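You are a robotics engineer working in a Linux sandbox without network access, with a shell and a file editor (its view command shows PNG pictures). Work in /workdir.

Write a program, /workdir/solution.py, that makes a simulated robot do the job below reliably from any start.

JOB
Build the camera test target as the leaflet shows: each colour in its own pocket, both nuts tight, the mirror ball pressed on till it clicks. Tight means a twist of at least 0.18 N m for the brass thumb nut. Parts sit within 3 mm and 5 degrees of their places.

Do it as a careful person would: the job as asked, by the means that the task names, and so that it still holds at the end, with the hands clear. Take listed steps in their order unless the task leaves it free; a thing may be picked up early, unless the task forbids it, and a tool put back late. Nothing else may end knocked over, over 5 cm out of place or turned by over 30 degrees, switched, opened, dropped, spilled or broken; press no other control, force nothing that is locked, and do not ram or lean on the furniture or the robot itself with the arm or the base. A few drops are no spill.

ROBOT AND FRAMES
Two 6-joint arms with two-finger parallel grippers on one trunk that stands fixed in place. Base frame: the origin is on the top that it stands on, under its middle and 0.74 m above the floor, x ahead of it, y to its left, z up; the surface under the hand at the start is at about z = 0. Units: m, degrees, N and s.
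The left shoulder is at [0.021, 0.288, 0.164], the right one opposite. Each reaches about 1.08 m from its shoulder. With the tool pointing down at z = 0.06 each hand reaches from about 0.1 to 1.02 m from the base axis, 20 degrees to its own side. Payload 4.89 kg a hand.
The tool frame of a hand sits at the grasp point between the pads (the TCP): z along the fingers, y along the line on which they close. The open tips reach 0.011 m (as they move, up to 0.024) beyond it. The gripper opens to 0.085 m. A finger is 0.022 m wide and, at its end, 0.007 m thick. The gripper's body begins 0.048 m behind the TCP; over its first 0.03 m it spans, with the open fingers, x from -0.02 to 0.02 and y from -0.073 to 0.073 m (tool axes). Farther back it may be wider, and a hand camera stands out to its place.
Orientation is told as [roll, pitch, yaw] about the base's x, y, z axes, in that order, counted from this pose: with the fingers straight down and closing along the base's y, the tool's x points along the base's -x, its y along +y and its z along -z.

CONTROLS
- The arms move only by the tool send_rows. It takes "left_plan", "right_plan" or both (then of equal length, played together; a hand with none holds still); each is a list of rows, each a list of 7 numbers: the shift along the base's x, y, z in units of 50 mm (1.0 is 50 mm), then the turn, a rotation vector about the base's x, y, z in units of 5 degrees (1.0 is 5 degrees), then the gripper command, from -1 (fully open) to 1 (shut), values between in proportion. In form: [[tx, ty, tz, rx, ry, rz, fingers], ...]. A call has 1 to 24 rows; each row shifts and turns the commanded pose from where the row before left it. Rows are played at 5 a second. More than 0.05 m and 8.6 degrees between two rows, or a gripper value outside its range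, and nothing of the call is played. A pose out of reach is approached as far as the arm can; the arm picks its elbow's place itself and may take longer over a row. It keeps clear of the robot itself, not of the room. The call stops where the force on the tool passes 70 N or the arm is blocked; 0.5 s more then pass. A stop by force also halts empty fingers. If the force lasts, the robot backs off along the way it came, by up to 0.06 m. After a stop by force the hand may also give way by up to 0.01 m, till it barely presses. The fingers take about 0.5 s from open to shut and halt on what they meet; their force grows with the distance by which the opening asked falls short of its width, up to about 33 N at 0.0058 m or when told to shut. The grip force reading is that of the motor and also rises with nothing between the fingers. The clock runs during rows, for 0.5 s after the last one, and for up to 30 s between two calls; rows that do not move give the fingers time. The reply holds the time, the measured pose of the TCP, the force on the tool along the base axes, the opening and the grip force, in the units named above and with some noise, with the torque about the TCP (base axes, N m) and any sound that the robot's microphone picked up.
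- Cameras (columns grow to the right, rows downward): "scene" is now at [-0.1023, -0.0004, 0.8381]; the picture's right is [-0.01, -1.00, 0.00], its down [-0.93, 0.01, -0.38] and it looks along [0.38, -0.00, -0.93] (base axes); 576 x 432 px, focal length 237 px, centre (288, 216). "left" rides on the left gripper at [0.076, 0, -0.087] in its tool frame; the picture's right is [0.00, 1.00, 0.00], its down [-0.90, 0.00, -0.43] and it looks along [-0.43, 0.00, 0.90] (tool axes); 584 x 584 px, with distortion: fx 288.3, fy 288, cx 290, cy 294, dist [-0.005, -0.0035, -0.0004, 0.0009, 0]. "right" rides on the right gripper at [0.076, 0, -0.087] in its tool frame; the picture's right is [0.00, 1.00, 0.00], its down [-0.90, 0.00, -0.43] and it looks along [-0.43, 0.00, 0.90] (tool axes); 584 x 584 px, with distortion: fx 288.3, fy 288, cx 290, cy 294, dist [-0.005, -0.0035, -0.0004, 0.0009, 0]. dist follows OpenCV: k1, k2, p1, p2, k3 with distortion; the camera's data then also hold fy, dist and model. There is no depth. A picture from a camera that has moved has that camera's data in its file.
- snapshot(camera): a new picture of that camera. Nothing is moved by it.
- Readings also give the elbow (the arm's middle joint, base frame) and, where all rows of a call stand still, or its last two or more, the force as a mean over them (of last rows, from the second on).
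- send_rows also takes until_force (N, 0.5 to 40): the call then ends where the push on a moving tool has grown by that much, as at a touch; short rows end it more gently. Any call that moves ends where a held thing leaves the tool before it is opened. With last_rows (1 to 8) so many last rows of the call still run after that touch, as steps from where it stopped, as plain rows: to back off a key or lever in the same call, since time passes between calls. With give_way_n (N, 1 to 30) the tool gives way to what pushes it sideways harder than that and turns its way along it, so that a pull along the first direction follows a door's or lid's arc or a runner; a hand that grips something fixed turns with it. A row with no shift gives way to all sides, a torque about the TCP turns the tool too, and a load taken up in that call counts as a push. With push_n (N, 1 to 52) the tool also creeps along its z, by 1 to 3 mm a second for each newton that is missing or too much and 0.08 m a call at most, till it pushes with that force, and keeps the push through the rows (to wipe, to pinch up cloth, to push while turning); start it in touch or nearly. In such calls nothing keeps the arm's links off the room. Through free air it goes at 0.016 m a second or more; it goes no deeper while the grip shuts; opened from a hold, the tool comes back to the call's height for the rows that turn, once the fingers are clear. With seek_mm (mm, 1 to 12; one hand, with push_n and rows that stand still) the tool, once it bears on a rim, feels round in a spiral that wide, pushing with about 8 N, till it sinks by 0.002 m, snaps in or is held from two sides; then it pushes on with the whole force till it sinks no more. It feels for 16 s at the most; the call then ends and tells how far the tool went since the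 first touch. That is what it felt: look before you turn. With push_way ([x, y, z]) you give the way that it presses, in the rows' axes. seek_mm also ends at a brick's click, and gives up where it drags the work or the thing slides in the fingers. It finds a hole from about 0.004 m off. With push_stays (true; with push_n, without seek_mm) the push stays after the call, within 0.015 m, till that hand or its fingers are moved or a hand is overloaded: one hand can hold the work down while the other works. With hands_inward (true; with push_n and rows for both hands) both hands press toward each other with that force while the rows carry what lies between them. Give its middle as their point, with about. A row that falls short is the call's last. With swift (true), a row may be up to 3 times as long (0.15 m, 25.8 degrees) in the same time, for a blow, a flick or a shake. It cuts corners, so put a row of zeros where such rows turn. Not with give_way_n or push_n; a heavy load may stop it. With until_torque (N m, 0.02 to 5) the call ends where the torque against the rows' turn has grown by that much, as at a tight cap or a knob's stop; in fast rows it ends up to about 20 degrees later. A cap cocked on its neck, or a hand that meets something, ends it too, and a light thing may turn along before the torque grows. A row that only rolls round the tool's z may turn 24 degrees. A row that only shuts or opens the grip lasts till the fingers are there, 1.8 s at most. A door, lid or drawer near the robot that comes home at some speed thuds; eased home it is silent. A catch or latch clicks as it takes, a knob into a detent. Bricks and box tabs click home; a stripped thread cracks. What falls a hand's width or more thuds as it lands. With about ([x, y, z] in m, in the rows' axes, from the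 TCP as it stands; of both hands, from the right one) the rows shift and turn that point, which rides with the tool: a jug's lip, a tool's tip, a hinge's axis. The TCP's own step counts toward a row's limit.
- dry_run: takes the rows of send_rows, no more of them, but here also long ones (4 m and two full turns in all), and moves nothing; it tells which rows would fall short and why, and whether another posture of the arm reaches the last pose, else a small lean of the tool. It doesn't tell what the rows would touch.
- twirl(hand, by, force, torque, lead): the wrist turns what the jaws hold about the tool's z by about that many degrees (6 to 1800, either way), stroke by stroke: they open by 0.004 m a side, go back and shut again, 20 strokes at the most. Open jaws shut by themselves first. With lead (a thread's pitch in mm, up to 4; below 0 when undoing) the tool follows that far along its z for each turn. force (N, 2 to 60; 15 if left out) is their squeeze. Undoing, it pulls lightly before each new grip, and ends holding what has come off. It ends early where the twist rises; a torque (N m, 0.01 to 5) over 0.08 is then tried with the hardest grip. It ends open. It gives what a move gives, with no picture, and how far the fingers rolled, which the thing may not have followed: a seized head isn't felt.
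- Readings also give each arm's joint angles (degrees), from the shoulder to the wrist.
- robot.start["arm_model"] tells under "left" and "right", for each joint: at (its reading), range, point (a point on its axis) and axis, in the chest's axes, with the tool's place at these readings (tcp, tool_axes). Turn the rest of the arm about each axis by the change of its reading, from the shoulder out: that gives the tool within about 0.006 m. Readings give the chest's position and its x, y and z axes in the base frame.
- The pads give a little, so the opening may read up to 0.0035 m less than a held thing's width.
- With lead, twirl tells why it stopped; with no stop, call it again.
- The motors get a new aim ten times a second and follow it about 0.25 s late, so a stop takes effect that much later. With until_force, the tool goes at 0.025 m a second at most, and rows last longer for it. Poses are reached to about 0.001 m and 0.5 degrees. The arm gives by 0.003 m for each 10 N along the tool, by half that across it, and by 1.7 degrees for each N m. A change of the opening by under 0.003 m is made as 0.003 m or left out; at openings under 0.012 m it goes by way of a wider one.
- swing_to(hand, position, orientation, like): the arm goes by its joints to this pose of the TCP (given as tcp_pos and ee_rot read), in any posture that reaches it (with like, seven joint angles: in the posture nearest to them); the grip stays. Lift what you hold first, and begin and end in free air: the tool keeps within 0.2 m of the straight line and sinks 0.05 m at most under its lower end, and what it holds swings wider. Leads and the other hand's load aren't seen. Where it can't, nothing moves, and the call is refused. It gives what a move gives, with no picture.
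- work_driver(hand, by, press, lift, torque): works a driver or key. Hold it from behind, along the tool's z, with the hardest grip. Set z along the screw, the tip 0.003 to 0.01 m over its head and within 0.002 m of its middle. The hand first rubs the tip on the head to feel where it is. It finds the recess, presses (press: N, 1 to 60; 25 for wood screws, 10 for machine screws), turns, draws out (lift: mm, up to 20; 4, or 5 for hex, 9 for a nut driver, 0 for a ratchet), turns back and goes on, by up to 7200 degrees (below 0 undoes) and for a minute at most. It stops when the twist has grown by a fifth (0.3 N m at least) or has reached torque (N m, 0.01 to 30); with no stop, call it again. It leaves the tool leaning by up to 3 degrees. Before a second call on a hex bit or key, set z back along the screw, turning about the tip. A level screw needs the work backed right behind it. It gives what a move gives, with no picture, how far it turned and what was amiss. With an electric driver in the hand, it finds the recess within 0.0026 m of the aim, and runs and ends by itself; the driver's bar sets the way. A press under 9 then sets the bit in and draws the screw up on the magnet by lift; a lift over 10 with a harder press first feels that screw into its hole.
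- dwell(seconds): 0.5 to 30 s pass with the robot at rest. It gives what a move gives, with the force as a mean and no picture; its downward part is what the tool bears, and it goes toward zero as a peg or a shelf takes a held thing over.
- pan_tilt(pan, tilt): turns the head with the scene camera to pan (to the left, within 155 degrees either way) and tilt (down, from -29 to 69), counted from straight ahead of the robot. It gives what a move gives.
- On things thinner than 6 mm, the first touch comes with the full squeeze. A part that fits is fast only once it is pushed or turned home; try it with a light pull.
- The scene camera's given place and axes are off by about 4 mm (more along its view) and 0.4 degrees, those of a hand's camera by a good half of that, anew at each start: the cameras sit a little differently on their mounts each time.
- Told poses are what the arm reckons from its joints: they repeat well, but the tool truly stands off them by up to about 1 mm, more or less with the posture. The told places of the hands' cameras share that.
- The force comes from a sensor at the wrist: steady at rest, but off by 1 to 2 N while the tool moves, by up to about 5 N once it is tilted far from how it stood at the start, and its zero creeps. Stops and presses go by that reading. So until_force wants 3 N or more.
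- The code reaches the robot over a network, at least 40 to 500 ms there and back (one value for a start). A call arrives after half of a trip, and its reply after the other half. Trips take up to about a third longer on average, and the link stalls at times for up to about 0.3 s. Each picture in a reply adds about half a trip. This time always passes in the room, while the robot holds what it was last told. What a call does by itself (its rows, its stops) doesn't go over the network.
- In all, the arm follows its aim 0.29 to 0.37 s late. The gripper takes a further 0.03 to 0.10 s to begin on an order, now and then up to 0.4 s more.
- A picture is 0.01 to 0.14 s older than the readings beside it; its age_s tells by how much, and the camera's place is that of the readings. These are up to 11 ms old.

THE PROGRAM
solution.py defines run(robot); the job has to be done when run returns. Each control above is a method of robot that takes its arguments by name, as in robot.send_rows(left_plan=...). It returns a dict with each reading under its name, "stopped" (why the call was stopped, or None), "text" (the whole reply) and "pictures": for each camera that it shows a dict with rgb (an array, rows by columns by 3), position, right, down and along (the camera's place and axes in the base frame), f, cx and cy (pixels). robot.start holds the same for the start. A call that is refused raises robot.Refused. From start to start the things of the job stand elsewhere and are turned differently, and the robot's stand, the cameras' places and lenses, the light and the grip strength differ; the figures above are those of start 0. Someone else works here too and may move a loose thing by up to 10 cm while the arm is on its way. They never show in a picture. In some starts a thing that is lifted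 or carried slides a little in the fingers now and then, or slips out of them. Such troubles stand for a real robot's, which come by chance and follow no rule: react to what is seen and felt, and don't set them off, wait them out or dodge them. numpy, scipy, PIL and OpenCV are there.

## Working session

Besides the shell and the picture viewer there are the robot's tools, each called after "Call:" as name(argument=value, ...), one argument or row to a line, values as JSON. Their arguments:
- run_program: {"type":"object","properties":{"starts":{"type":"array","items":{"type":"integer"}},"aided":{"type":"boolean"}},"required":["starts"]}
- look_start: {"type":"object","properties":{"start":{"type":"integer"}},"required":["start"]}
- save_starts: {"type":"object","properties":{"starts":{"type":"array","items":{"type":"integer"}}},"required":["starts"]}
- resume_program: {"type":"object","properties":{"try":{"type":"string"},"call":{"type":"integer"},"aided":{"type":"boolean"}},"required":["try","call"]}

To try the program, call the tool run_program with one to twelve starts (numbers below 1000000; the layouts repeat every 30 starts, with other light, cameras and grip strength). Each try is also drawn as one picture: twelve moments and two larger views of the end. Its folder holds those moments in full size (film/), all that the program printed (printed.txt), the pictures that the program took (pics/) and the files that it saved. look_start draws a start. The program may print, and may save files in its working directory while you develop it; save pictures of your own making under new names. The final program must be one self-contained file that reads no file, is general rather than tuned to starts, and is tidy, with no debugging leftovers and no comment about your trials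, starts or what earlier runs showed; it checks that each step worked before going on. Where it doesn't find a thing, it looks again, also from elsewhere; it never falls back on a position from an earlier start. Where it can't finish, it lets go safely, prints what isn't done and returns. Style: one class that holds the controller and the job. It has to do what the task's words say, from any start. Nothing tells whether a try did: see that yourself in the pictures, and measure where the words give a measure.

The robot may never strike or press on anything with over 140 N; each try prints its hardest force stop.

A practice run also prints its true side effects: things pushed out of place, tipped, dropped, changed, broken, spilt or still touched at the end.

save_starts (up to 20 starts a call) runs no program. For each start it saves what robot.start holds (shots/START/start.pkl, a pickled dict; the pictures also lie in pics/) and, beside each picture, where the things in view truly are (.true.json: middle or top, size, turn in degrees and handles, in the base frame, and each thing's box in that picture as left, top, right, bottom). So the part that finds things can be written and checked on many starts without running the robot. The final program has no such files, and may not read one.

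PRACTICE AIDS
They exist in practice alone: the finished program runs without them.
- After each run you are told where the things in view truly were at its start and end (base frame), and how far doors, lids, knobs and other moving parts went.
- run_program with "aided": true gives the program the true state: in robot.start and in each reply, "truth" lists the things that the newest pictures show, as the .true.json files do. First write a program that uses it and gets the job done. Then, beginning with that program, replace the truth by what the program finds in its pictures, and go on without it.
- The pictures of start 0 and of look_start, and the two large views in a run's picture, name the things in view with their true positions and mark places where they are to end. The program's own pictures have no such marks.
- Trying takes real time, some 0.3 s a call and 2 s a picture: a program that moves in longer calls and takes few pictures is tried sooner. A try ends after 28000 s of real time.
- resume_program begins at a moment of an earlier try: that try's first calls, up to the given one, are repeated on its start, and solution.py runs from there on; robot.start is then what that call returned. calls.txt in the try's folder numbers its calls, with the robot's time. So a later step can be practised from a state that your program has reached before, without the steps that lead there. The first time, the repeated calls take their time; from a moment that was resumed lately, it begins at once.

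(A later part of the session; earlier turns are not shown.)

```bash
cd /workdir && cat src/p2_sight.py
```

```text
    # ---------------------------------------------------------------- seeing

    @staticmethod
    def camera_frame(picture):
        left, _, right = np.linalg.svd(np.array([picture["right"], picture["down"], picture["along"]], float).T)
        place = frame(picture["position"])
        place[:3, :3] = left @ right
        return place

    def look(self, hand):
        """A picture from the hand's camera, with the pixels that the gripper hides struck out."""
        picture = self.robot.snapshot(camera=hand)["pictures"][hand]
        told = self.camera_frame(picture)
        view = SimpleNamespace(
            hand=hand, told=told, tool=told @ inverse(self.mount[hand]),
            image=cv2.GaussianBlur(picture["rgb"].astype(np.float32), (0, 0), 0.7),
            focal=np.array([picture["f"], picture.get("fy", picture["f"])]),
            centre=np.array([picture["cx"], picture["cy"]]), lens=picture.get("dist", [0.0] * 5),
            free=np.zeros(picture["rgb"].shape[:2], np.uint8))
        view.free[6:-6, 6:-6] = 1
        margin = 3 if hand in self.calibrated else 12
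        for box in gripper_boxes(self.gap(hand))[:-3]:
            self.strike_out(view, carried(view.tool, corners(box)), margin)
        return view

    def strike_out(self, view, points, margin):
        inside = carried(inverse(self.camera(view)), points)
        pixels = inside[:, :2] / np.maximum(inside[:, 2:], 0.005) * view.focal + view.centre
        hull = cv2.convexHull(np.round(pixels).astype(np.int32))
        cv2.fillConvexPoly(view.free, hull, 0)
        cv2.polylines(view.free, [hull], True, 0, 2 * margin)

    def camera(self, view):
        return view.told @ self.correction[view.hand]

    @staticmethod
    def project(view, camera, points):
        inside = (points - camera[:3, 3]) @ camera[:3, :3]
        depth = np.maximum(inside[..., 2], 1e-3)
        x, y = np.clip(inside[..., 0] / depth, -2, 2), np.clip(inside[..., 1] / depth, -2, 2)
        k1, k2, p1, p2, k3 = view.lens
        r2 = x * x + y * y
        gain = 1 + r2 * (k1 + r2 * (k2 + r2 * k3))
        bent = [x * gain + 2 * p1 * x * y + p2 * (r2 + 2 * x * x), y * gain + p1 * (r2 + 2 * y * y) + 2 * p2 * x * y]
        return np.stack(bent, -1) * view.focal + view.centre

    @staticmethod
    def sample(image, pixels, interpolation=cv2.INTER_LINEAR):
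        maps = pixels.reshape(len(pixels), -1, 2).astype(np.float32)
        return cv2.remap(image, maps, None, interpolation).reshape(pixels.shape[:-1] + image.shape[2:])

    def colour_at(self, view, points):
        """The median colour at those of the points that the view shows; None if it shows under half of them."""
        pixels = self.project(view, self.camera(view), points)
        shown = self.sample(view.free, pixels, cv2.INTER_NEAREST) > 0
        return np.median(self.sample(view.image, pixels)[shown], 0) if shown.mean() > 0.5 else None

    def visible_edges(self, view, camera, kind, place):
        """The outline's points that the view can show, in the part's frame, their pixels and picture normals."""
        eye = carried(inverse(place), camera[:3, 3])
        outline = OUTLINES[kind](eye) if kind in OUTLINES else self.outline(kind)
        outline = outline[((eye - outline[:, :3]) * outline[:, 6:9]).sum(1) >= 0]
        pixels = self.project(view, camera, carried(place, outline[:, :3]))
        along = self.project(view, camera, carried(place, outline[:, :3] + 1e-4 * outline[:, 3:6])) - pixels
        along /= np.linalg.norm(along, axis=1, keepdims=True) + 1e-12
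        shown = self.sample(view.free, pixels, cv2.INTER_NEAREST) > 0
        return outline[shown], pixels[shown], np.c_[-along[:, 1], along[:, 0]][shown], shown.mean()

    def edge_offsets(self, view, pixels, normals, reach):
        """How far along each normal the picture's edge lies, and how plain it is."""
        steps = np.arange(-reach - 2, reach + 2.01, 0.25)
        across = np.array([-1.5, 0, 1.5])[:, None] * np.c_[normals[:, 1], -normals[:, 0]][:, None, None]
        profile = self.sample(view.image, pixels[:, None, None] + steps[:, None, None] * normals[:, None, None] + across)
        profile = profile.mean(2)
        slope = np.linalg.norm(profile[:, 4:] - profile[:, :-4], axis=-1)
        steps = steps[2:-2]
        before, at, after = slope[:, :-2], slope[:, 1:-1], slope[:, 2:]
        merit = ((at >= before) & (at > after)) * np.sqrt(at) * np.exp(-0.5 * (steps[1:-1] / reach) ** 2)
        best = np.arange(len(pixels)), merit.argmax(1)
        shift = (before - after)[best] / (2 * (before - 2 * at + after)[best] - 1e-6)
        strength = at[best] * (merit[best] > 0)
        return steps[1:-1][best[1]] + 0.25 * np.clip(shift, -1, 1), strength ** 2 / (strength ** 2 + 36)

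    def agreement(self, view, kind, place):
        """How well the picture's edges run along the outline (1 at best), and the share of it in view."""
        outline, pixels, normals, share = self.visible_edges(view, self.camera(view), kind, place)
        if len(outline) < 6:
            return 0.0, 0.0
        offsets, plain = self.edge_offsets(view, pixels, normals, 1.5)
        tangents = np.c_[normals[:, 1], -normals[:, 0]]
        across, along = (((self.sample(view.image, pixels + way) - self.sample(view.image, pixels - way)) ** 2).sum(1)
                         for way in (normals, tangents))
        return float(np.mean((across - along) / (across + along + 60) * np.exp(-0.5 * (offsets / 1.2) ** 2))), share

    def fit(self, views, kind, place, spread, reaches=(4, 2.5, 1.5, 1.5), pivot=None, calibrate=False):
        """Moves the place till the part's outline lies on the pictures' edges.

        `spread` tells how far the place may be off along and about the axes of `pivot`. With `calibrate`
        the camera's seat on the hand is fitted as well, and each view may be off by a little.
        """
        pivot = place if pivot is None else pivot
        from_pivot = inverse(pivot) @ place
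        hand = views[0].hand
        spread = np.r_[spread, [0.003, 0.003, 0.005] + [0.006] * 3 + [0.0001] * 3 * len(views) if calibrate else []]

        def unpack(scaled):
            x = scaled * spread
            cameras = [self.camera(view) for view in views]
            if calibrate:
                seat = frame(x[6:9], x[9:12])
                cameras = [frame(shift) @ camera @ seat for shift, camera in zip(x[12:].reshape(-1, 3), cameras)]
            return pivot @ frame(x[:3], x[3:6]) @ from_pivot, cameras

        def errors(scaled, found, reach):
            where, cameras = unpack(scaled)
            misses = [((self.project(view, cameras[k], carried(where, points)) - pixels) * normals).sum(1) / reach * weight
                      for k, view, points, pixels, normals, weight in found]
            return np.concatenate(misses)

        scaled = np.zeros(len(spread))
        for reach in reaches:
            where, cameras = unpack(scaled)
            found = []
            for k, view in enumerate(views):
                outline, pixels, normals, _ = self.visible_edges(view, cameras[k], kind, where)
                used = (outline[:, 9] == 0) | (reach < 2)
                if used.any():
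                    offsets, plain = self.edge_offsets(view, pixels[used], normals[used], reach)
                    found.append((k, view, outline[used, :3], pixels[used] + offsets[:, None] * normals[used],
                                  normals[used], plain))
            if not found:
                break
            start, misses = scaled, errors(scaled, found, reach)
            slopes = np.array([errors(start + nudge, found, reach) - misses for nudge in 1e-3 * np.eye(len(start))]).T / 1e-3
            for _ in range(8):
                weights = 2 / (1 + ((misses + slopes @ (scaled - start)) / 0.3) ** 2)
                normal = slopes.T * weights
                scaled = np.linalg.solve(normal @ slopes + np.eye(len(start)), normal @ (slopes @ start - misses))
        if calibrate:
            x = scaled * spread
            self.correction[hand] = self.correction[hand] @ frame(x[6:9], x[9:12])
        return unpack(scaled)[0]

    def edge_field(self, views, grid, level):
        """Edge directions (as doubled angles) on a level plane, as all the views agree on them."""
        points = np.dstack([*grid, np.full(grid[0].shape, level)])
        total, count = 0, 0
        for view in views:
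            pixels = self.project(view, self.camera(view), points)
            flat = self.sample(view.image, pixels)
            dx, dy = (cv2.Sobel(flat, cv2.CV_32F, *order, scale=0.25) for order in ((1, 0), (0, 1)))
            xx, yy, xy = (cv2.GaussianBlur((a * b).sum(2), (0, 0), 0.6) for a, b in ((dx, dx), (dy, dy), (dx, dy)))
            shown = self.sample(view.free, pixels, cv2.INTER_NEAREST)
            total = total + np.dstack([xx - yy, 2 * xy]) * (shown / (xx + yy + 150))[..., None]
            count = count + shown
        return (total / np.maximum(count, 1)[..., None]).astype(np.float32)

    def candidates(self, views, kind, area, count):
        """The level places in the area (x from, x to, y from, y to) that the part's outline suits best."""
        part, cell = PARTS[kind], 0.0015
        outline = self.outline(kind)
        outline = outline[(outline[:, 2] >= part.face) | (kind == "base")]
        levels = np.round(outline[:, 2], 2)
        pad = int(np.hypot(outline[:, 0], outline[:, 1]).max() / cell) + 2
        xs, ys = (np.arange(low - pad * cell, high + pad * cell, cell) for low, high in (area[:2], area[2:]))
        best = np.zeros((len(ys) - 2 * pad, len(xs) - 2 * pad, 3), np.float32)
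        for foot in part.feet:
            layers = [(layer, self.edge_field(views, np.meshgrid(xs, ys), foot + np.median(layer[:, 2])))
                      for layer in (outline[levels == level] for level in np.unique(levels))]
            for yaw in np.radians(np.arange(0, part.period or 1, part.yaw_step)):
                score = 0
                for layer, field in layers:
                    turned = placed_outline(frame(turn=(0, 0, yaw)), layer)
                    column, row = (np.round(turned[:, :2] / cell).astype(int) + pad).T
                    doubled = 2 * np.arctan2(turned[:, 4], turned[:, 3])
                    pattern = np.zeros((2 * pad + 1, 2 * pad + 1, 2), np.float32)
                    np.add.at(pattern, (row, column), -np.c_[np.cos(doubled), np.sin(doubled)] / len(outline))
                    score = score + cv2.matchTemplate(field, pattern, cv2.TM_CCORR)
                better = score > best[..., 0]
                best[better] = np.c_[score[better], np.tile((foot, yaw), (better.sum(), 1))]
        places, score = [], best[..., 0].copy()
        while len(places) < count and score.max() > 0.15:
            row, column = np.unravel_index(score.argmax(), score.shape)
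            places.append(frame((xs[column + pad], ys[row + pad], best[row, column, 1]), (0, 0, best[row, column, 2])))
            cv2.circle(score, (int(column), int(row)), 10, 0, -1)
        return places

    def sparkle(self, view, place):
        """How busy the picture is, in both directions, where the middle of the mirror ball would show."""
        camera = self.camera(view)
        grid = np.stack(np.meshgrid(*[np.linspace(-0.012, 0.012, 13)] * 2), -1)
        points = carried(place, (0, 0, BALL_HEIGHT)) + grid @ camera[:3, :2].T
        patch = np.log(self.sample(view.image, self.project(view, camera, points)) + 20)
        busy = min(np.minimum(np.abs(np.diff(patch.mean(2), axis=axis)), 0.25).mean() for axis in (0, 1))
        return min(busy / 0.1, 1.0)

    def rating(self, views, kind, place):
        """The agreement over the views that show a fair share of the part."""
        scores, shares = np.array([self.agreement(view, kind, place) for view in views]).T
        shares = shares * (shares > 0.3)
        if kind == "ball":
            scores = scores * [self.sparkle(view, place) for view in views]
        return float(scores @ shares / max(shares.sum(), 0.3))

    def outline(self, kind):
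        if kind != "base":
            return PARTS[kind].outline
        plate = rectangle((0, 0, PLATE_TOP), 0.236, 0.18, 0.006)
        edges = [star((x, 0.063, PLATE_TOP)) for x in (-0.062, 0.062)]
        if self.mask_on_base is not None:
            return np.vstack(edges + [plate[plate[:, 1] > 0.04], placed_outline(self.mask_on_base, PARTS["mask"].outline)])
        return np.vstack(edges + [plate] + [rectangle((x, y, PLATE_TOP), 0.038, 0.038, 0.007)
                                            for name, (x, y, _) in POCKETS.items() if name not in self.seated])
```

```bash
cd /workdir && cat src/p3_find.py
```

```text
    # ---------------------------------------------------------------- finding

    def look_at(self, hand, point, choices, distance):
        """A picture of the point, with the first of the hand's orientations that is safe and in reach."""
        self.work_with(hand)
        opening, cloud = self.opening[hand], self.obstacles()
        hull = np.vstack([corners(box) for box in gripper_boxes(opening)])

        def risk(pose):
            lowness = 1000 * max(0.05 - carried(tool_frame(pose), hull)[:, 2].min(), 0)
            return round((self.rear_risk(pose, opening) + lowness) / 5 + self.strain(hand, pose) / 20
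                         + self.crowding(raised(pose, -0.005), opening, cloud))

        poses = [self.view_pose(hand, point, angles, distance) for angles in choices]
        wrists = np.array([carried(tool_frame(pose), WRIST) for pose in poses])
        risks = np.array([risk(pose) for pose in poses], float)
        for _ in range(min(len(poses), 30)):
            best = risks.argmin()
            if self.route(hand, poses[best], 0.14) is not None:
                self.travel(hand, poses[best])
                return self.look(hand)
            risks += 0.6 * (np.linalg.norm(wrists - wrists[best], axis=1) < 0.06)
            risks[best] = np.inf
        raise RuntimeError("no place to look from")

    def look_down(self, hand, point, yaw, distance=0.22):
        choices = [(0, lean, turn) for lean in (0, 10, 20, 30) for turn in (yaw, 0, -45 * SIDE[hand], -90 * SIDE[hand])]
        return self.look_at(hand, point, choices, distance)

    def look_aslant(self, hand, point, slant, eyes, distance=0.21):
        """A picture along a line about `slant` degrees from the plumb line, and from the lines to the other eyes."""
        others = self.obstacles() - point
        others = others[(others[:, 2] > 0) & (np.linalg.norm(others[:, :2], axis=1) > 0.027)]

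        def cost(angles):
            pose = self.view_pose(hand, point, angles, distance)
            ray = tool_frame(pose)[:3, :3] @ CLEAR_RAY
            alike = sum(max(1.2 * slant - angle_between(ray, point - eye), 0) for eye in eyes)
            hidden = 2000 * max(0.018 - np.linalg.norm(np.cross(others, ray), axis=1).min(initial=1), 0)
            return (abs(angle_between(ray, (0, 0, -1)) - slant) + alike + hidden + self.strain(hand, pose)
                    + abs(angles[2] - self.aim[hand][5]) / 20)

        low, high = YAW_RANGE[hand]
        choices = itertools.product(range(-45, 46, 15), range(-30, 46, 15), range(low + 25, high - 20, 30))
        return self.look_at(hand, point, sorted(choices, key=cost)[:150], distance)

    def look_round(self, hand, point, slant, count, eyes=(), distance=0.21):
        views = []
        for _ in range(count):
            views.append(self.look_aslant(hand, point, slant, [*eyes, *(view.told[:3, 3] for view in views)], distance))
        return views

    def surveys(self, hand, y):
        """Pairs of pictures from high up, each with the area that it covers: first near y, then farther off."""
        side = SIDE[hand]
        middles = [side * np.clip(side * y, -0.1, 0.21)] + sorted((0.21 * side, 0, -0.18 * side), key=lambda m: abs(m - y))
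        for count, middle in enumerate(middles):
            x, height = (0.32, 0.32) if count % 2 == 0 else (0.29, 0.29)
            views = []
            for across in sorted((middle - 0.09, middle + 0.09), key=lambda value: abs(value - self.aim[hand][1])):
                self.travel(hand, np.array([x + 0.04 * (side * across > 0.25) * (count % 2), across, height, 0, 0, 0]))
                views.append(self.look(hand))
            yield views, (0.07, self.rear + 0.08, middle - 0.33, middle + 0.33)

    def set_base(self, place):
        self.base = levelled(place)
        self.base[2, 3] = 0
        self.rear = max(self.rear, carried(place, corners([(-0.118, 0.118), (-0.09, 0.09), (0,)]))[:, 0].max() + 0.025)

    def search_base(self, hand):
        for views, area in self.surveys(hand, 0.08 * SIDE[hand]):
            for shown in (views, views[1:]):
                places = [self.fit(shown, "base", place, (0.005, 0.005, 0.004, 0.002, 0.002, 0.03))
                          for place in self.candidates(shown, "base", area, 3)]
                ratings = [self.rating(shown, "base", place) for place in places]
                if max(ratings, default=0) > PARTS["base"].plain:
                    return self.set_base(places[np.argmax(ratings)])
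        raise RuntimeError("the base isn't to be seen")

    def calibrate(self, hand):
        """Finds how the camera really sits on the hand, from five pictures of the base."""
        for attempt in range(3):
            if self.base is None or attempt:
                self.search_base(hand)
            middle = carried(self.base, (0, 0, PLATE_TOP))
            views = [self.look_at(hand, middle, [np.multiply(angles, share) for share in (1, 0.7, 0.4)], distance)
                     for angles, distance in (((0, 0, 0), 0.22), ((0, 0, 70), 0.24), ((25, 0, 0), 0.24),
                                              ((-25, 0, 0), 0.24), ((0, 0, -70), 0.20))]
            place = self.fit(views, "base", self.base, (0.005, 0.005, 0, 0, 0, 0.02), (10, 8, 5, 3, 2, 1.5, 1.5),
                             calibrate=True)
            if min(self.rating([view], "base", place) for view in views) > 0.6:
                labels = carried(place, corners([(-0.0815, -0.0425, 0.0425, 0.0815), (0.0435, 0.0825), (PLATE_TOP,)]))
                whites = [self.colour_at(view, labels) for view in views]
                self.white[hand] = np.median([white for white in whites if white is not None], 0)
                self.calibrated.add(hand)
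                return self.set_base(place)
            self.correction[hand] = np.eye(4)
        raise RuntimeError("the pictures of the base don't agree")

    def base_in(self, views):
        """Follows the base in these pictures; False if it isn't near where it was."""
        place = self.fit(views, "base", self.base, (0.003, 0.003, 0.0003, 0.001, 0.001, 0.02), (6, 4, 2.5, 1.5, 1.5))
        found = min(self.rating([view], "base", place) for view in views) > PARTS["base"].plain
        if found:
            self.set_base(place)
        return found

    def look_at_base(self, hand, both_sides=False, toward=(0, 0)):
        """Pictures of the base, aimed half way from its middle toward the given point of it."""
        for _ in range(3):
            middle = carried(self.base, (toward[0] / 2, toward[1] / 2, PLATE_TOP))
            if both_sides:
                views = [self.look_at(hand, middle, [(roll, 0, 0), (roll / 2, 0, 0), (0, 0, 3 * roll)], 0.22)
                         for roll in (-22, 22)]
            else:
                views = [self.look_down(hand, middle, np.clip(self.aim[hand][5], -70, 70))]
            if self.base_in(views):
                return views
            self.search_base(hand)
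        raise RuntimeError("the base isn't plain to see")

    def locate(self, views, shape, place):
        """The part's place near this one: level, unless the pictures plainly show it cocked or upside down."""
        part, reaches = PARTS[kind_of(shape)], (6, 4, 2.5, 1.5)
        cock = 0.005 / part.radius
        if tilt(place) > 5:
            pivot = frame(middle_of(kind_of(shape), place))
            return self.fit(views, shape, place, (0.003, 0.003, 0.002, cock / 4, cock / 4, 0.08), reaches, pivot)
        places = [self.fit(views, shape, levelled(place), (0.003, 0.003, 0.002, cock / 20, cock / 20, 0.08), reaches)]
        if shape == "nut":
            flipped = places[0] @ frame((0, 0, 2 * part.middle), (np.pi, 0, 0))
            places.append(self.fit(views, shape, flipped, (0.003, 0.003, 0.004, cock / 20, cock / 20, 0.08), reaches))
            return max(places, key=lambda other: self.rating(views, shape, other))
        for x, y in ((cock, 0), (-cock, 0), (0, cock), (0, -cock)):
            guess = levelled(place) @ frame((0, 0, 0.003), (x, y, 0))
            places.append(self.fit(views, shape, guess, (0.004, 0.004, 0.004, cock, cock, 0.08), reaches))
        return max(places, key=lambda other: self.rating(views, shape, other) * (1 if other is places[0] else 0.8))

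    def top_colour(self, views, kind, place):
        """The colour of the part's top, from the view with the least glare."""
        part = PARTS[kind]
        ring = carried(place, circle((0, 0, part.face), 0.008 if kind == "nut" else 0.011, 12)[:, :3])
        if toppled(place):
            ring = circle(middle_of(kind, place), 0.006, 12)[:, :3]
        colours = [colour / self.white[view.hand] for view in views
                   for colour in [self.colour_at(view, ring)] if colour is not None]
        return min(colours, key=np.sum, default=np.zeros(3))

    def off_colour(self, name, views, place):
        """How far the colour at this place is from the named part's, allowing for sheen and shade; under 1 it may be that."""
        kind = kind_of(name)
        if kind not in ("block", "nut"):
            return 0.0
        colour = self.top_colour(views, kind, place) + 0.001
        if kind == "nut":
            return 0.0 if colour[0] > 1.5 * colour[2] else 2.0
        sheens = np.arange(0, 0.35, 0.05)
        models = np.add(COLOURS[name], sheens[:, None])
        shades = np.minimum(colour.sum() / models.sum(1), 1)
        distances = np.linalg.norm(np.sqrt(colour / shades[:, None]) - np.sqrt(models), axis=1)
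        return (distances / 0.35 + 1.2 * sheens - 0.3 * np.log(shades)).min()

    def misfit(self, name, views, place):
        """How little the thing at this place looks like the named part; under 1 it may be that part."""
        kind = kind_of(name)
        doubts = (1 - self.rating(views, kind, place)) / (1 - PARTS[kind].plain), self.off_colour(name, views, place)
        return max(doubts) if max(doubts) > 1 else 0.3 * doubts[0] + 0.7 * doubts[1]

    def is_free(self, kind, place):
        """Whether a loose part can lie there: not inside the base, nor where one of its kind is built in."""
        x, y, z = carried(inverse(self.base), place[:3, 3])
        if kind != "ball" and abs(x) < 0.105 and abs(y) < 0.08 and z < 0.005:
            return False
        return all(np.hypot(x - SEATS[name][0], y - SEATS[name][1]) > 0.012 for name in self.seated if kind_of(name) == kind)

    def sightings(self, views, area, kind):
        """The free places in the area at which the pictures show the most of an upright part of this kind."""
        places = [self.fit(views, kind, place, (0.004, 0.004, 0.004, 0.01, 0.01, 0.1))
                  for place in self.candidates(views, kind, area, 4 if kind == "mask" else 20)]
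        distinct = []
        for place in sorted(places, key=lambda place: -self.rating(views, kind, place)):
            if self.is_free(kind, place) and all(apart(place, other) > 0.02 for other in distinct):
                distinct.append(place)
        return distinct

    def note_parts(self, views, area, kind):
        """Notes where the loose parts of one kind stand in these pictures."""
        names = [name for name in SEATS if kind_of(name) == kind and name not in self.seated]
        distinct = self.sightings(views, area, kind)
        misfits = np.minimum([[self.misfit(name, views, place) for place in distinct] for name in names], 1)
        stayed = [[name in self.places and apart(place, self.places[name]) < 0.01 for place in distinct] for name in names]
        for row, column in zip(*linear_sum_assignment((misfits - 0.2 * np.array(stayed)).reshape(len(names), -1))):
            name, place = names[row], distinct[column]
            in_all = all(self.agreement(view, kind, place)[1] > 0.8 for view in views)
            if misfits[row, column] < 1 and (in_all or name not in self.places):
                self.places[name] = place
                self.homes.setdefault(name, place)

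    def colour_spots(self, views, area, name):
        """The points in the area at which the pictures agree best on a small patch of the part's colour."""
        xs, ys = np.arange(*area[:2], 0.002), np.arange(*area[2:], 0.002)
        levels = np.arange(0.008, 0.05, 0.005)
        wanted, scores = np.array(COLOURS[name]), []
        for level in levels:
            points = np.dstack([*np.meshgrid(xs, ys), np.full((len(ys), len(xs)), level)])
            alike, count = 1, 0
            for view in views:
                pixels = self.project(view, self.camera(view), points)
                colour = self.sample(view.image, pixels) / self.white[view.hand] + 0.01
                hue = np.linalg.norm(colour / colour.sum(2, keepdims=True) - wanted / wanted.sum(), axis=2) / 0.1
                brightness = np.log(colour.sum(2) / wanted.sum()) / (0.5 if kind_of(name) == "block" else 1.5)
                shown = self.sample(view.free, pixels, cv2.INTER_NEAREST) > 0
                alike, count = np.minimum(alike, np.where(shown, np.exp(-hue ** 2 - brightness ** 2), 1)), count + shown
            alike = alike * count / len(views)
            scores.append(cv2.GaussianBlur(alike, (0, 0), 4) - cv2.GaussianBlur(alike, (0, 0), 12))
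        score, spots = np.max(scores, 0), []
        while len(spots) < 8 and score.max() > 0.06:
            row, column = np.unravel_index(score.argmax(), score.shape)
            spots.append(np.array([xs[column], ys[row], levels[np.argmax(scores, 0)[row, column]]]))
            cv2.circle(score, (int(column), int(row)), 12, 0, -1)
        return spots

    def resting_place(self, views, kind, middle, yaw):
        """Of all the ways in which a part can rest with its middle near this point, the one that the pictures show."""
        part = PARTS[kind]
        turns = [(yaw + turn, 0, 0) for turn in (range(0, 90, 18) if kind == "block" else [0])]
        turns += [(azimuth, rest, (yaw - azimuth) * (kind == "mask")) for rest in part.rests
                  for azimuth in (range(0, 360, 24) if rest < 180 else [0])]
        places = []
        for turn in turns:
            guess = frame(middle, Rotation.from_euler("ZYZ", turn, degrees=True).as_rotvec()) @ frame((0, 0, -part.middle))
            cock = 0.15 if turn[1] % 180 else 0.01
            pivot = frame(middle, (0, 0, np.radians(turn[0])))
            places.append(self.fit(views, kind, guess, (0.004, 0.004, 0.005, cock / 3, cock, 0.2), (8, 5, 3, 2, 1.5), pivot))
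        return max(places, key=lambda place: self.rating(views, kind, place) + 0.04 * (tilt(place) < 2))

    def suspects(self, views, area, name):
        """The places in the area at which the part may rest, likeliest first."""
        kind = kind_of(name)
        others = [middle_of(kind_of(other), place) for other, place in self.known_places().items()]

        def is_new(point):
            return all(np.linalg.norm(point - other) > 0.015 for other in others)

        sighted = sorted(self.sightings(views, area, kind), key=lambda place: self.misfit(name, views, place))
        guesses = [(middle_of(kind, place), heading(place)) for place in sighted if is_new(middle_of(kind, place))][:3]
        if name in COLOURS:
            guesses += [(spot, 0) for spot in self.colour_spots(views, area, name) if is_new(spot)][:4]
        places = [self.resting_place(views, kind, *guess) for guess in guesses]
        return sorted((place for place in places if is_new(middle_of(kind, place))),
                      key=lambda place: self.misfit(name, views, place))

    def examine(self, hand, name, spot):
        """Looks at the spot from three sides, and notes the part's place if it rests near there."""
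        try:
            views = self.look_round(hand, spot, 35, 3, distance=0.25 if name == "mask" else 0.21)
        except RuntimeError as trouble:
            print(f"{name}: {trouble}")
            return
        for place in self.suspects(views, np.repeat(spot[:2], 2) + [-0.03, 0.03, -0.03, 0.03], name)[:1]:
            self.note("spot", spot * 1e3, "%.2f" % self.misfit(name, views, place), place)
            if self.misfit(name, views, place) < 1 and self.rating(views, kind_of(name), place) > 0.4:
                self.places[name] = place
                self.homes.setdefault(name, place)

    def search(self, hand, name, y):
        """Finds a part that has been dropped or moved, in whatever way it now rests."""
        kind, tried = kind_of(name), []
        self.look_at_base(hand)
        for views, area in self.surveys(hand, y):
            self.base_in(views)
            self.note_parts(views, area, kind)
            self.places.pop(name, None)
            for place in self.suspects(views, area, name)[:2]:
                spot = middle_of(kind, place)
                if all(np.linalg.norm(spot - other) > 0.01 for other in tried):
                    tried.append(spot)
                    self.examine(hand, name, spot)
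                    if name in self.places:
                        return
        raise RuntimeError("it isn't to be seen within reach")
```

```bash
cd /workdir && cat src/p4_job.py
```

```text
    # ---------------------------------------------------------------- handling

    def grips(self, hand, name, place, lean, opening):
        """The poses with this lean that take the part at this place, each with its cost, cheapest first."""
        kind, (low, high) = kind_of(name), YAW_RANGE[hand]
        square, period = closing_yaw(kind, place)
        yaws = wrap(square) + period * np.arange(-4, 5) if period else np.arange(low, high, 15)
        cloud, ranked = self.obstacles(but=name), []
        for yaw in yaws[(yaws >= low) & (yaws <= high)]:
            pose = grip_pose(kind, place, yaw, lean)
            strain = self.strain(hand, pose)
            hold = carried(inverse(tool_frame(pose)) @ place, (0, 0, PARTS[kind].hold))
            if strain < 25 and (not toppled(place) or hold[2] < fingertip_reach(PARTS[kind].width) + 0.0005):
                spoilt = sum(np.abs((pose - other) / [0.02, 0.02, 0.02, 90, 90, 20]).max() < 1 for other in self.spoilt)
                ranked.append(SimpleNamespace(pose=pose, cost=(
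                    5 * self.crowding(pose, opening, cloud) + self.rear_risk(pose, opening) + 0.3 * strain
                    + abs(yaw + 10 * SIDE[hand]) / 25 + 10 * spoilt)))
        return sorted(ranked, key=lambda grip: grip.cost)

    def seat_grips(self, hand, name, lean):
        """The grips that seat a part which the hand holds upright at this lean; none if that is too steep."""
        part = PARTS[kind_of(name)]
        if not min(part.leans) - 8 < lean < max(part.leans) + 8:
            return []
        return self.grips(hand, name, self.seat(name), lean, part.release)

    def first_in_reach(self, hand, grips):
        lifted = raised(self.aim[hand], 0.05)
        return next((grip.pose for grip in grips[:8] if self.reachable(hand, lifted, raised(grip.pose, 0.1), grip.pose)), None)

    def plan_grip(self, hand, name, place):
        """The pose in which to take the part: one that suits its seat too, or else one in which to shift it."""
        part, plans, puts = PARTS[kind_of(name)], [], {}
        for lean in np.linspace(*LEAN_RANGE, 12) if toppled(place) else part.leans:
            for take in self.grips(hand, name, place, lean, part.approach)[:4]:
                upright = round(upright_lean(inverse(tool_frame(take.pose)) @ place)) if toppled(place) else lean
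                if upright not in puts:
                    puts[upright] = self.seat_grips(hand, name, upright)
                if puts[upright]:
                    rank = np.abs(np.subtract(part.leans, upright)).argmin()
                    plans.append((take.cost + 2 * rank + puts[upright][0].cost, [take], puts[upright]))
                plans.append((take.cost + 60 + abs(upright - np.clip(upright, *LEAN_RANGE)) / 2, [take]))
        for _, *stages in sorted(plans, key=lambda plan: plan[0])[:40]:
            if all(self.first_in_reach(hand, grips) is not None for grips in stages):
                return stages[0][0].pose
        raise RuntimeError("it is out of reach")

    def close_look(self, hand, name, place, hover):
        """Pictures from near by that, with the one from the hover, show the part from different sides."""
        kind = kind_of(name)
        point = carried(place, (0, 0, PARTS[kind].face or 0.025))
        eye = carried(tool_frame(hover), self.mount[hand][:3, 3])
        slant, count = (45, 2) if kind == "ball" else (25, 1 + toppled(place))
        return self.look_round(hand, point, slant, count, [eye], 0.24 if kind == "mask" else 0.205)

    def pick(self, hand, name):
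        """Takes the part up; False, with the jaws still round it, if it is fast where it is."""
        kind = kind_of(name)
        part = PARTS[kind]
        self.work_with(hand)
        place = planned = self.places[name]
        grip = self.plan_grip(hand, name, place)
        lean = grip[4]
        rise = 0.048 if kind == "ball" else 0.035
        views = self.close_look(hand, name, place, raised(grip, rise))
        place = self.locate(views, kind, place)
        if self.rating(views, kind, place) < 0.9 * part.plain:
            raise RuntimeError("it isn't where it was")
        self.travel(hand, raised(grip_pose(kind, place, grip[5], lean), rise), opening=part.approach)
        self.unloaded = self.load(hand)
        views.append(self.look(hand))
        place = self.locate(views, kind, place)
        if (self.rating(views[-1:], kind, place) < 0.6 * part.plain or self.misfit(name, views, place) > 1
                or angle_between(place[:3, 2], planned[:3, 2]) > 25):
            raise RuntimeError("it isn't where it was")
        square, period = closing_yaw(kind, place)
        grip = grip_pose(kind, place, grip[5] + (wrap(square - grip[5], period) if period else 0), lean)
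        self.spoilt.append(grip)
        self.move(hand, raised(grip, rise - 0.008))
        self.move(hand, grip, until_force=5)
        if self.measured(hand)[2] > grip[2] + 0.004:
            raise RuntimeError("the fingers met something")
        if self.reading["stopped"]:
            self.move(hand, raised(self.aim[hand], 0.002))
        self.move(hand, opening=0)
        self.held = SimpleNamespace(name=name, kind=kind, source=place, pose=self.measured(hand),
                                    place=self.centred(kind, inverse(tool_frame(self.measured(hand))) @ place))
        del self.places[name]
        self.check_hold(hand)
        self.note("closed")
        if self.is_fast(hand):
            return False
        self.move(hand, raised(self.aim[hand], 0.011), step=0.008)
        self.check_hold(hand)
        self.spoilt.pop()
        self.note("lifted")
        return True

    def is_fast(self, hand):
        """Tries the gripped part with a light pull, and eases off again if it doesn't come up."""
        start = self.aim[hand]
        self.move(hand, raised(start, 0.004), rest=1)
        self.note("  pull %.1f" % (self.load(hand) - self.unloaded))
        if self.load(hand) - self.unloaded < 6:
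            return False
        self.move(hand, start)
        return True

    @staticmethod
    def centred(kind, held):
        """The part's place in the tool frame once the jaws have squared it up between them."""
        hold = (0, 0, PARTS[kind].hold)
        squared = frame(carried(held, hold) * [1, 0, 1], (0, np.arctan2(held[0, 2], held[2, 2]), 0))
        return squared @ frame(np.negative(hold))

    def check_hold(self, hand):
        if abs(self.gap(hand) - PARTS[self.held.kind].width) > 0.004:
            raise RuntimeError("it isn't in the fingers")

    def carry(self, hand, goal):
        """Brings the held part to the goal, no higher than it needs to clear what lies on the way."""
        cloud = self.obstacles()
        start, way = self.aim[hand][:2], goal[:2] - self.aim[hand][:2]
        along = np.clip((cloud[:, :2] - start) @ way / (way @ way + 1e-9), 0, 1)
        near = np.linalg.norm(cloud[:, :2] - start - along[:, None] * way, axis=1) < PARTS[self.held.kind].radius + 0.06
        hanging = max(pose[2] - carried(tool_frame(pose) @ self.held.place, PARTS[self.held.kind].body)[:, 2].min()
                      for pose in (self.aim[hand], (self.aim[hand] + goal) / 2, goal))
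        self.travel(hand, goal, level=cloud[near, 2].max(initial=0.03) + 0.012 + hanging)
        self.check_hold(hand)

    def follow_held(self, view):
        """Sees how the part now lies between the fingers, and strikes it out of the picture."""
        held, part = self.held, PARTS[self.held.kind]
        was = view.tool @ held.place
        pivot = was @ frame((0, 0, part.hold))
        shape, close = held.kind, SimpleNamespace(**vars(view))
        if held.kind == "block":
            shape, close.free = "held block", np.ones_like(view.free)
        drop, pitch = {"nut": (0.0003, 0.02), "ball": (0.003, 0.1)}.get(held.kind, (0.003, 0.05))
        place = self.fit([close], shape, was, (0.0005, 0.0006, drop / 6, 0.003, pitch / 4, 0.003), (2.5, 1.5, 1.5), pivot)
        rating = self.rating([close], shape, place)
        for x, z in ((0, 0), (0.003, 0), (-0.003, 0), (0.007, 0), (-0.007, 0), (0, -1.5 * drop)):
            guess = pivot @ frame((x, 0, z)) @ inverse(pivot) @ was
            slid = self.fit([close], shape, guess, (0.003, 0.0006, drop, 0.005, pitch, 0.005), (8, 5, 3, 2, 1.5), pivot)
            if self.rating([close], shape, slid) > rating + 0.04:
                place, rating = slid, self.rating([close], shape, slid) - 0.04
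        if rating < (0.5 if held.kind == "nut" else 0.7) * part.plain:
            raise RuntimeError("it lies askew in the fingers")
        held.place = inverse(view.tool) @ place
        self.strike_out(view, carried(place, part.body), 4)

    def seat_pose(self, name, near):
        """The hand's pose, nearest to `near`, that brings the held part onto its seat."""
        seat = facing(self.seat(name), near[5], PARTS[kind_of(name)].period)
        return pose_of(seat @ inverse(self.held.place), near)

    def line_up(self, hand, name):
        """Carries the held part over its seat and looks at both; returns the pose that seats it."""
        part = PARTS[self.held.kind]
        for _ in range(3):
            grips = self.seat_grips(hand, name, upright_lean(self.held.place))
            near = self.first_in_reach(hand, grips)
            if near is None:
                raise RuntimeError("its seat is out of reach" if grips else "it has to be set upright first")
            goal = self.seat_pose(name, near)
            self.carry(hand, raised(goal, part.lead + 0.018))
            view = self.look(hand)
            self.follow_held(view)
            place = self.fit([view], "base", self.base, (0.0005, 0.0005, 0.0002, 0.0005, 0.0005, 0.001), (3, 2, 1.5, 1.5))
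            rating, share = self.agreement(view, "base", place)
            if share < 0.04 or rating > 0.5:
                self.base = place
                return self.seat_pose(name, goal)
            self.search_base(hand)
        raise RuntimeError("the base isn't plain to see")

    def above_seat(self, hand, name):
        return (tool_frame(self.measured(hand)) @ self.held.place)[2, 3] - SEATS[name][2]

    def put(self, hand, name):
        """Lowers the held part into its seat, feeling for the way in if it lands on the rim."""
        part = PARTS[self.held.kind]
        self.clicked = False
        for attempt in range(4):
            goal = self.line_up(hand, name)
            self.move(hand, raised(goal, part.lead + 0.005), rest=2)
            self.move(hand, raised(goal, part.lead + 0.004), rest=1)
            self.unloaded = self.load(hand)
            self.move(hand, raised(goal, -0.004), until_force=5)
            if self.is_home(hand, name):
                return
            if attempt or name in STUDS:
                self.move(hand, rest=3, push_n=9, seek_mm=4, push_way=[0, 0, -1])
                self.aim[hand] = self.measured(hand)
                if self.is_home(hand, name):
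                    return
            self.move(hand, raised(self.aim[hand], 0.015))
        raise RuntimeError("it doesn't go into its seat")

    def is_home(self, hand, name):
        """Whether the held part has sunk in; a nut must have caught its thread, and the ball is pressed till it clicks."""
        self.check_hold(hand)
        sunk = -0.004 < self.above_seat(hand, name) < PARTS[self.held.kind].play
        if name in STUDS:
            return self.is_fast(hand)
        if name != "ball":
            return sunk
        for force in (18, 28):
            if sunk and not self.clicked:
                self.move(hand, raised(self.aim[hand], -0.014), until_force=force)
        return self.clicked

    def release(self, hand):
        self.move(hand, opening=PARTS[self.held.kind].release)
        self.held = None
        self.move(hand, raised(self.aim[hand], 0.05))

    def set_down(self, hand):
        """Sets the held part down where it or another first lay, as upright as the hand can hold it."""
        held, part = self.held, PARTS[self.held.kind]
        lean = np.clip(upright_lean(held.place), *LEAN_RANGE)
        choices = []
        for name, home in self.homes.items():
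            on_floor = kind_of(name) in ("block", "nut") and held.kind != "mask"
            if (name == held.name or on_floor) and all(apart(home, other) > 0.045 for other in self.known_places().values()):
                for grip in self.grips(hand, held.name, levelled(home), lean, part.release)[:3]:
                    points = carried(tool_frame(grip.pose) @ held.place, np.vstack([(0, 0, part.hold), part.body]))
                    grip.pose[:3] += home[:3, 3] - [*points[0, :2], points[:, 2].min()]
                    grip.cost += 20 * np.linalg.norm(grip.pose[:2] - self.aim[hand][:2])
                    choices.append(grip)
        goal = self.first_in_reach(hand, sorted(choices, key=lambda grip: grip.cost))
        goal = held.pose if goal is None else goal
        self.carry(hand, raised(goal, 0.02))
        self.move(hand, raised(goal, -0.012), until_force=4)

    def let_go(self, hand):
        """Frees the hand and lifts it clear."""
        if self.held is not None and self.gap(hand) > 0.006:
            try:
                self.set_down(hand)
            except RuntimeError as trouble:
                print(f"{self.held.name}: {trouble}")
                if self.gap(hand) > 0.006:
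                    self.move(hand, raised(self.aim[hand], -self.aim[hand][2]), until_force=4)
        self.held = None
        self.move(hand, opening=max(self.opening[hand], min(self.gap(hand) + 0.012, OPEN), 0.04))
        self.move(hand, raised(self.aim[hand], np.clip(0.13 - self.aim[hand][2], 0, 0.1)))

    def sits(self, name, views):
        """Whether the pictures show the part on its seat."""
        kind = kind_of(name)
        shape = "sunk block" if kind == "block" else kind
        seat = self.seat(name)
        place = self.locate(views, shape, seat)
        off = inverse(seat) @ place
        least = max(PARTS[kind].plain, self.rating(views, "pocket", seat) if kind == "block" else 0)
        if (self.rating(views, shape, place) < least or self.off_colour(name, views, place) > 1
                or np.linalg.norm(off[:3, 3]) > 0.003 or tilt(off) > (2 if kind == "mask" else 7)):
            return False
        if name == "mask":
            self.mask_on_base = inverse(self.base) @ place
        return True

    def confirm(self, hand, name):
        """Sees that the part sits: from both sides of the base and, if that leaves a doubt, from close by."""
        self.seated.add(name)
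        if name == "mask":
            self.mask_on_base = frame(SEATS[name])
        if self.sits(name, self.look_at_base(hand, both_sides=True, toward=SEATS[name])):
            return
        middle = middle_of(kind_of(name), self.seat(name))
        if not self.sits(name, self.look_round(hand, middle, 30, 3, distance=0.25 if name == "mask" else 0.21)):
            raise RuntimeError("it doesn't sit right")

    def clear_pocket(self, hand, name):
        """Takes another block that lies in this one's pocket back to the tray."""
        for other in POCKETS:
            if other != name and other in self.places and apart(self.places[other], self.seat(name)) < 0.03:
                self.pick(hand, other)
                self.let_go(hand)

    def install(self, name):
        """Takes the part from wherever it lies to its seat, and sees that it sits."""
        hands = ["right", "left"] if name in POCKETS else ["left", "right"]
        y = 0.25 * SIDE[hands[0]]
        for _ in range(10):
            hand = hands[0]
            try:
                if name not in self.places:
                    self.search(hand, name, y)
                y = self.places[name][1, 3]
                self.clear_pocket(hand, name)
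                if self.pick(hand, name):
                    self.put(hand, name)
                elif name in STUDS:
                    self.note_level(name, self.held.source)
                self.release(hand)
                y = self.base[1, 3]
                return self.confirm(hand, name)
            except RuntimeError as trouble:
                print(f"{name}: {trouble}")
                if self.held is not None and self.gap(hand) < 0.006:
                    y = self.aim[hand][1]
                self.let_go(hand)
                self.seated.discard(name)
                self.places.pop(name, None)
                if name in STUDS:
                    self.turns[name] = 0
                if name == "mask":
                    self.mask_on_base = None
                if "reach" in str(trouble):
                    hands.reverse()
        raise RuntimeError(f"the {name} isn't in its place")

    # ---------------------------------------------------------------- screwing

    def note_level(self, name, place):
        self.turns[name] = np.clip((SEATS[name][2] - place[2, 3]) / PITCH, 0, MOST_TURNS)

    def over_nut(self, hand, name):
        """Brings the hand down round the nut; returns the yaws between which it is free to turn there."""
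        self.look_at_base(hand)
        cloud, (low, high) = self.obstacles(but=name), YAW_RANGE[hand]
        spans = []
        for sweep in (165, 120, 75):
            for start in np.arange(high - 10, low + sweep, -15):
                poses = [grip_pose("nut", self.seat(name), yaw, 0) for yaw in np.linspace(start, start - sweep, 8)]
                risk = max(self.rear_risk(pose, 0.034) + 3 * self.crowding(pose, 0.034, cloud) for pose in poses)
                spans.append((risk + abs(start - sweep / 2) / 30 - sweep / 20, poses))
        for _, poses in sorted(spans, key=lambda span: span[0]):
            if self.reachable(hand, raised(self.aim[hand], 0.05), raised(poses[0], 0.05), *poses):
                self.travel(hand, raised(poses[0], 0.03), level=0.1, opening=0.036)
                self.move(hand, poses[0], until_force=5)
                if self.measured(hand)[2] > poses[0][2] + 0.004:
                    raise RuntimeError("the fingers met something")
                return poses[0][5], poses[-1][5]
        raise RuntimeError("it is out of reach")

    def regrip_nut(self, hand, name, yaw, opening):
        """Takes the nut anew at this yaw; returns what the wrist reads as no twist."""
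        if self.opening[hand] < 0.03:
            self.move(hand, opening=0.034)
        self.move(hand, grip_pose("nut", self.seat(name), yaw, 0), turn=22)
        no_twist = self.reading[hand + "_torque"][2]
        self.move(hand, opening=opening)
        if abs(self.gap(hand) - PARTS["nut"].width) > 0.004 or self.reading[hand + "_gripper_force"] < 10:
            raise RuntimeError("it isn't between the fingers")
        return no_twist

    def turn_nut(self, hand, name, by, **options):
        """Turns the gripped nut clockwise, following it down its thread; returns why the hand stopped short, or None."""
        yaw = self.aim[hand][5]
        stopped = self.move(hand, self.aim[hand] - [0, 0, PITCH * by / 360, 0, 0, by], **options)
        self.turns[name] += (yaw - self.aim[hand][5]) / 360
        return stopped

    def spin(self, hand, name, first, last):
        """Spins the nut down till it nearly bears on the mask."""
        for _ in range(30):
            if self.turns[name] < FREE_TURNS - 0.1:
                self.regrip_nut(hand, name, first, 0.022)
                self.turn_nut(hand, name, min(first - last, 360 * (FREE_TURNS - self.turns[name])), turn=22)

    def twist(self, hand, name, first, last, torque):
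        """Turns the nut in small steps, for two strokes at most; whether it came to hold this twist or to slip the pads."""
        for _ in range(2):
            no_twist, twists, stopped = self.regrip_nut(hand, name, first, 0), [0.0], None
            while self.aim[hand][5] > last + 3 and not stopped:
                stopped = self.turn_nut(hand, name, 15 if max(twists[-3:]) < 0.06 else 7, rest=1)
                twists.append(self.reading[hand + "_torque"][2] - no_twist)
                if min(twists[-2:]) > torque or twists[-1] > torque + 0.1:
                    self.note(name, np.round(twists, 2).tolist())
                    return True
            self.note(name, np.round(twists, 2).tolist())
            if sorted(twists)[-2:][0] > TIGHT:
                return True
        return False

    def on_stud(self, hand, name):
        """Whether the nut is to be seen on its stud; notes at what level."""
        self.look_at_base(hand)
        middle = middle_of("nut", self.seat(name))
        views = self.look_round(hand, middle, 30, 3)
        place = self.resting_place(views, "nut", middle, 0)
        found = self.misfit(name, views, place) < 1 and apart(place, self.seat(name)) < 0.004 and not toppled(place)
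        self.note_level(name, place if found else frame(SEATS[name]))
        return found

    def work_nut(self, name, torque):
        """Sets the nut on, spins it down and twists it, as far as it needs; whether it then holds this torque."""
        if name not in self.seated:
            self.install(name)
        hand = "left"
        try:
            span = self.over_nut(hand, name)
            self.spin(hand, name, *span)
            holds = torque == 0 or self.twist(hand, name, *span, torque)
            self.move(hand, opening=0.036)
            self.move(hand, raised(self.aim[hand], 0.04))
        except RuntimeError as trouble:
            print(f"{name}: {trouble}")
            self.let_go(hand)
            if not self.on_stud(hand, name):
                self.seated.discard(name)
            return False
        return holds

    def screw_nuts(self):
        """Brings both nuts down and tightens them by turns, so that the mask stays level."""
        for torque in TWISTS:
            waiting = list(STUDS)
            for _ in range(10):
                waiting = [name for name in waiting if not self.work_nut(name, torque)]
            if waiting:
                raise RuntimeError(f"the {waiting[0]} isn't tight")

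    # ---------------------------------------------------------------- the job

    def note(self, *words):
        pass

    def get_ready(self):
        for hand in SIDE:
            self.move(hand, raised(self.aim[hand], max(0.38 - self.aim[hand][2], 0)))
            self.park(hand)
        for hand, kinds in (("left", ("mask", "nut", "ball")), ("right", ("block",))):
            self.calibrate(hand)
            views, area = next(self.surveys(hand, 0.25 * SIDE[hand]))
            for kind in kinds:
                self.note_parts(views, area, kind)

    def fill_pockets(self):
        for _ in range(3):
            for name in POCKETS:
                if name not in self.seated:
                    self.install(name)
            views = self.look_at_base("right", both_sides=True)
            self.seated = {name for name in POCKETS if self.sits(name, views)}
            grey, white = (self.top_colour(views, "block", self.seat(name)).sum()
                           for name in ("grey block", "white block"))
            if grey > 1.3 * white:
                self.seated -= {"grey block", "white block"}
            if len(self.seated) == len(POCKETS):
                return
        raise RuntimeError("not every block sits in its pocket")

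    def build(self):
        steps = [("the pockets filled", self.fill_pockets), ("the mask laid on", lambda: self.install("mask")),
                 ("both nuts tight", self.screw_nuts), ("the mirror ball pressed on", lambda: self.install("ball"))]
        try:
            self.get_ready()
            while steps:
                steps[0][1]()
                steps.pop(0)
        except (RuntimeError, self.robot.Refused) as trouble:
            print(f"Stopped: {trouble}. Not done: {', '.join(label for label, _ in steps)}.")
            if self.working:
                self.let_go(self.working)
        else:
            print("The camera test target is built.")
        if self.working:
            self.park(self.working)


def run(robot):
    TargetBuilder(robot).build()
```

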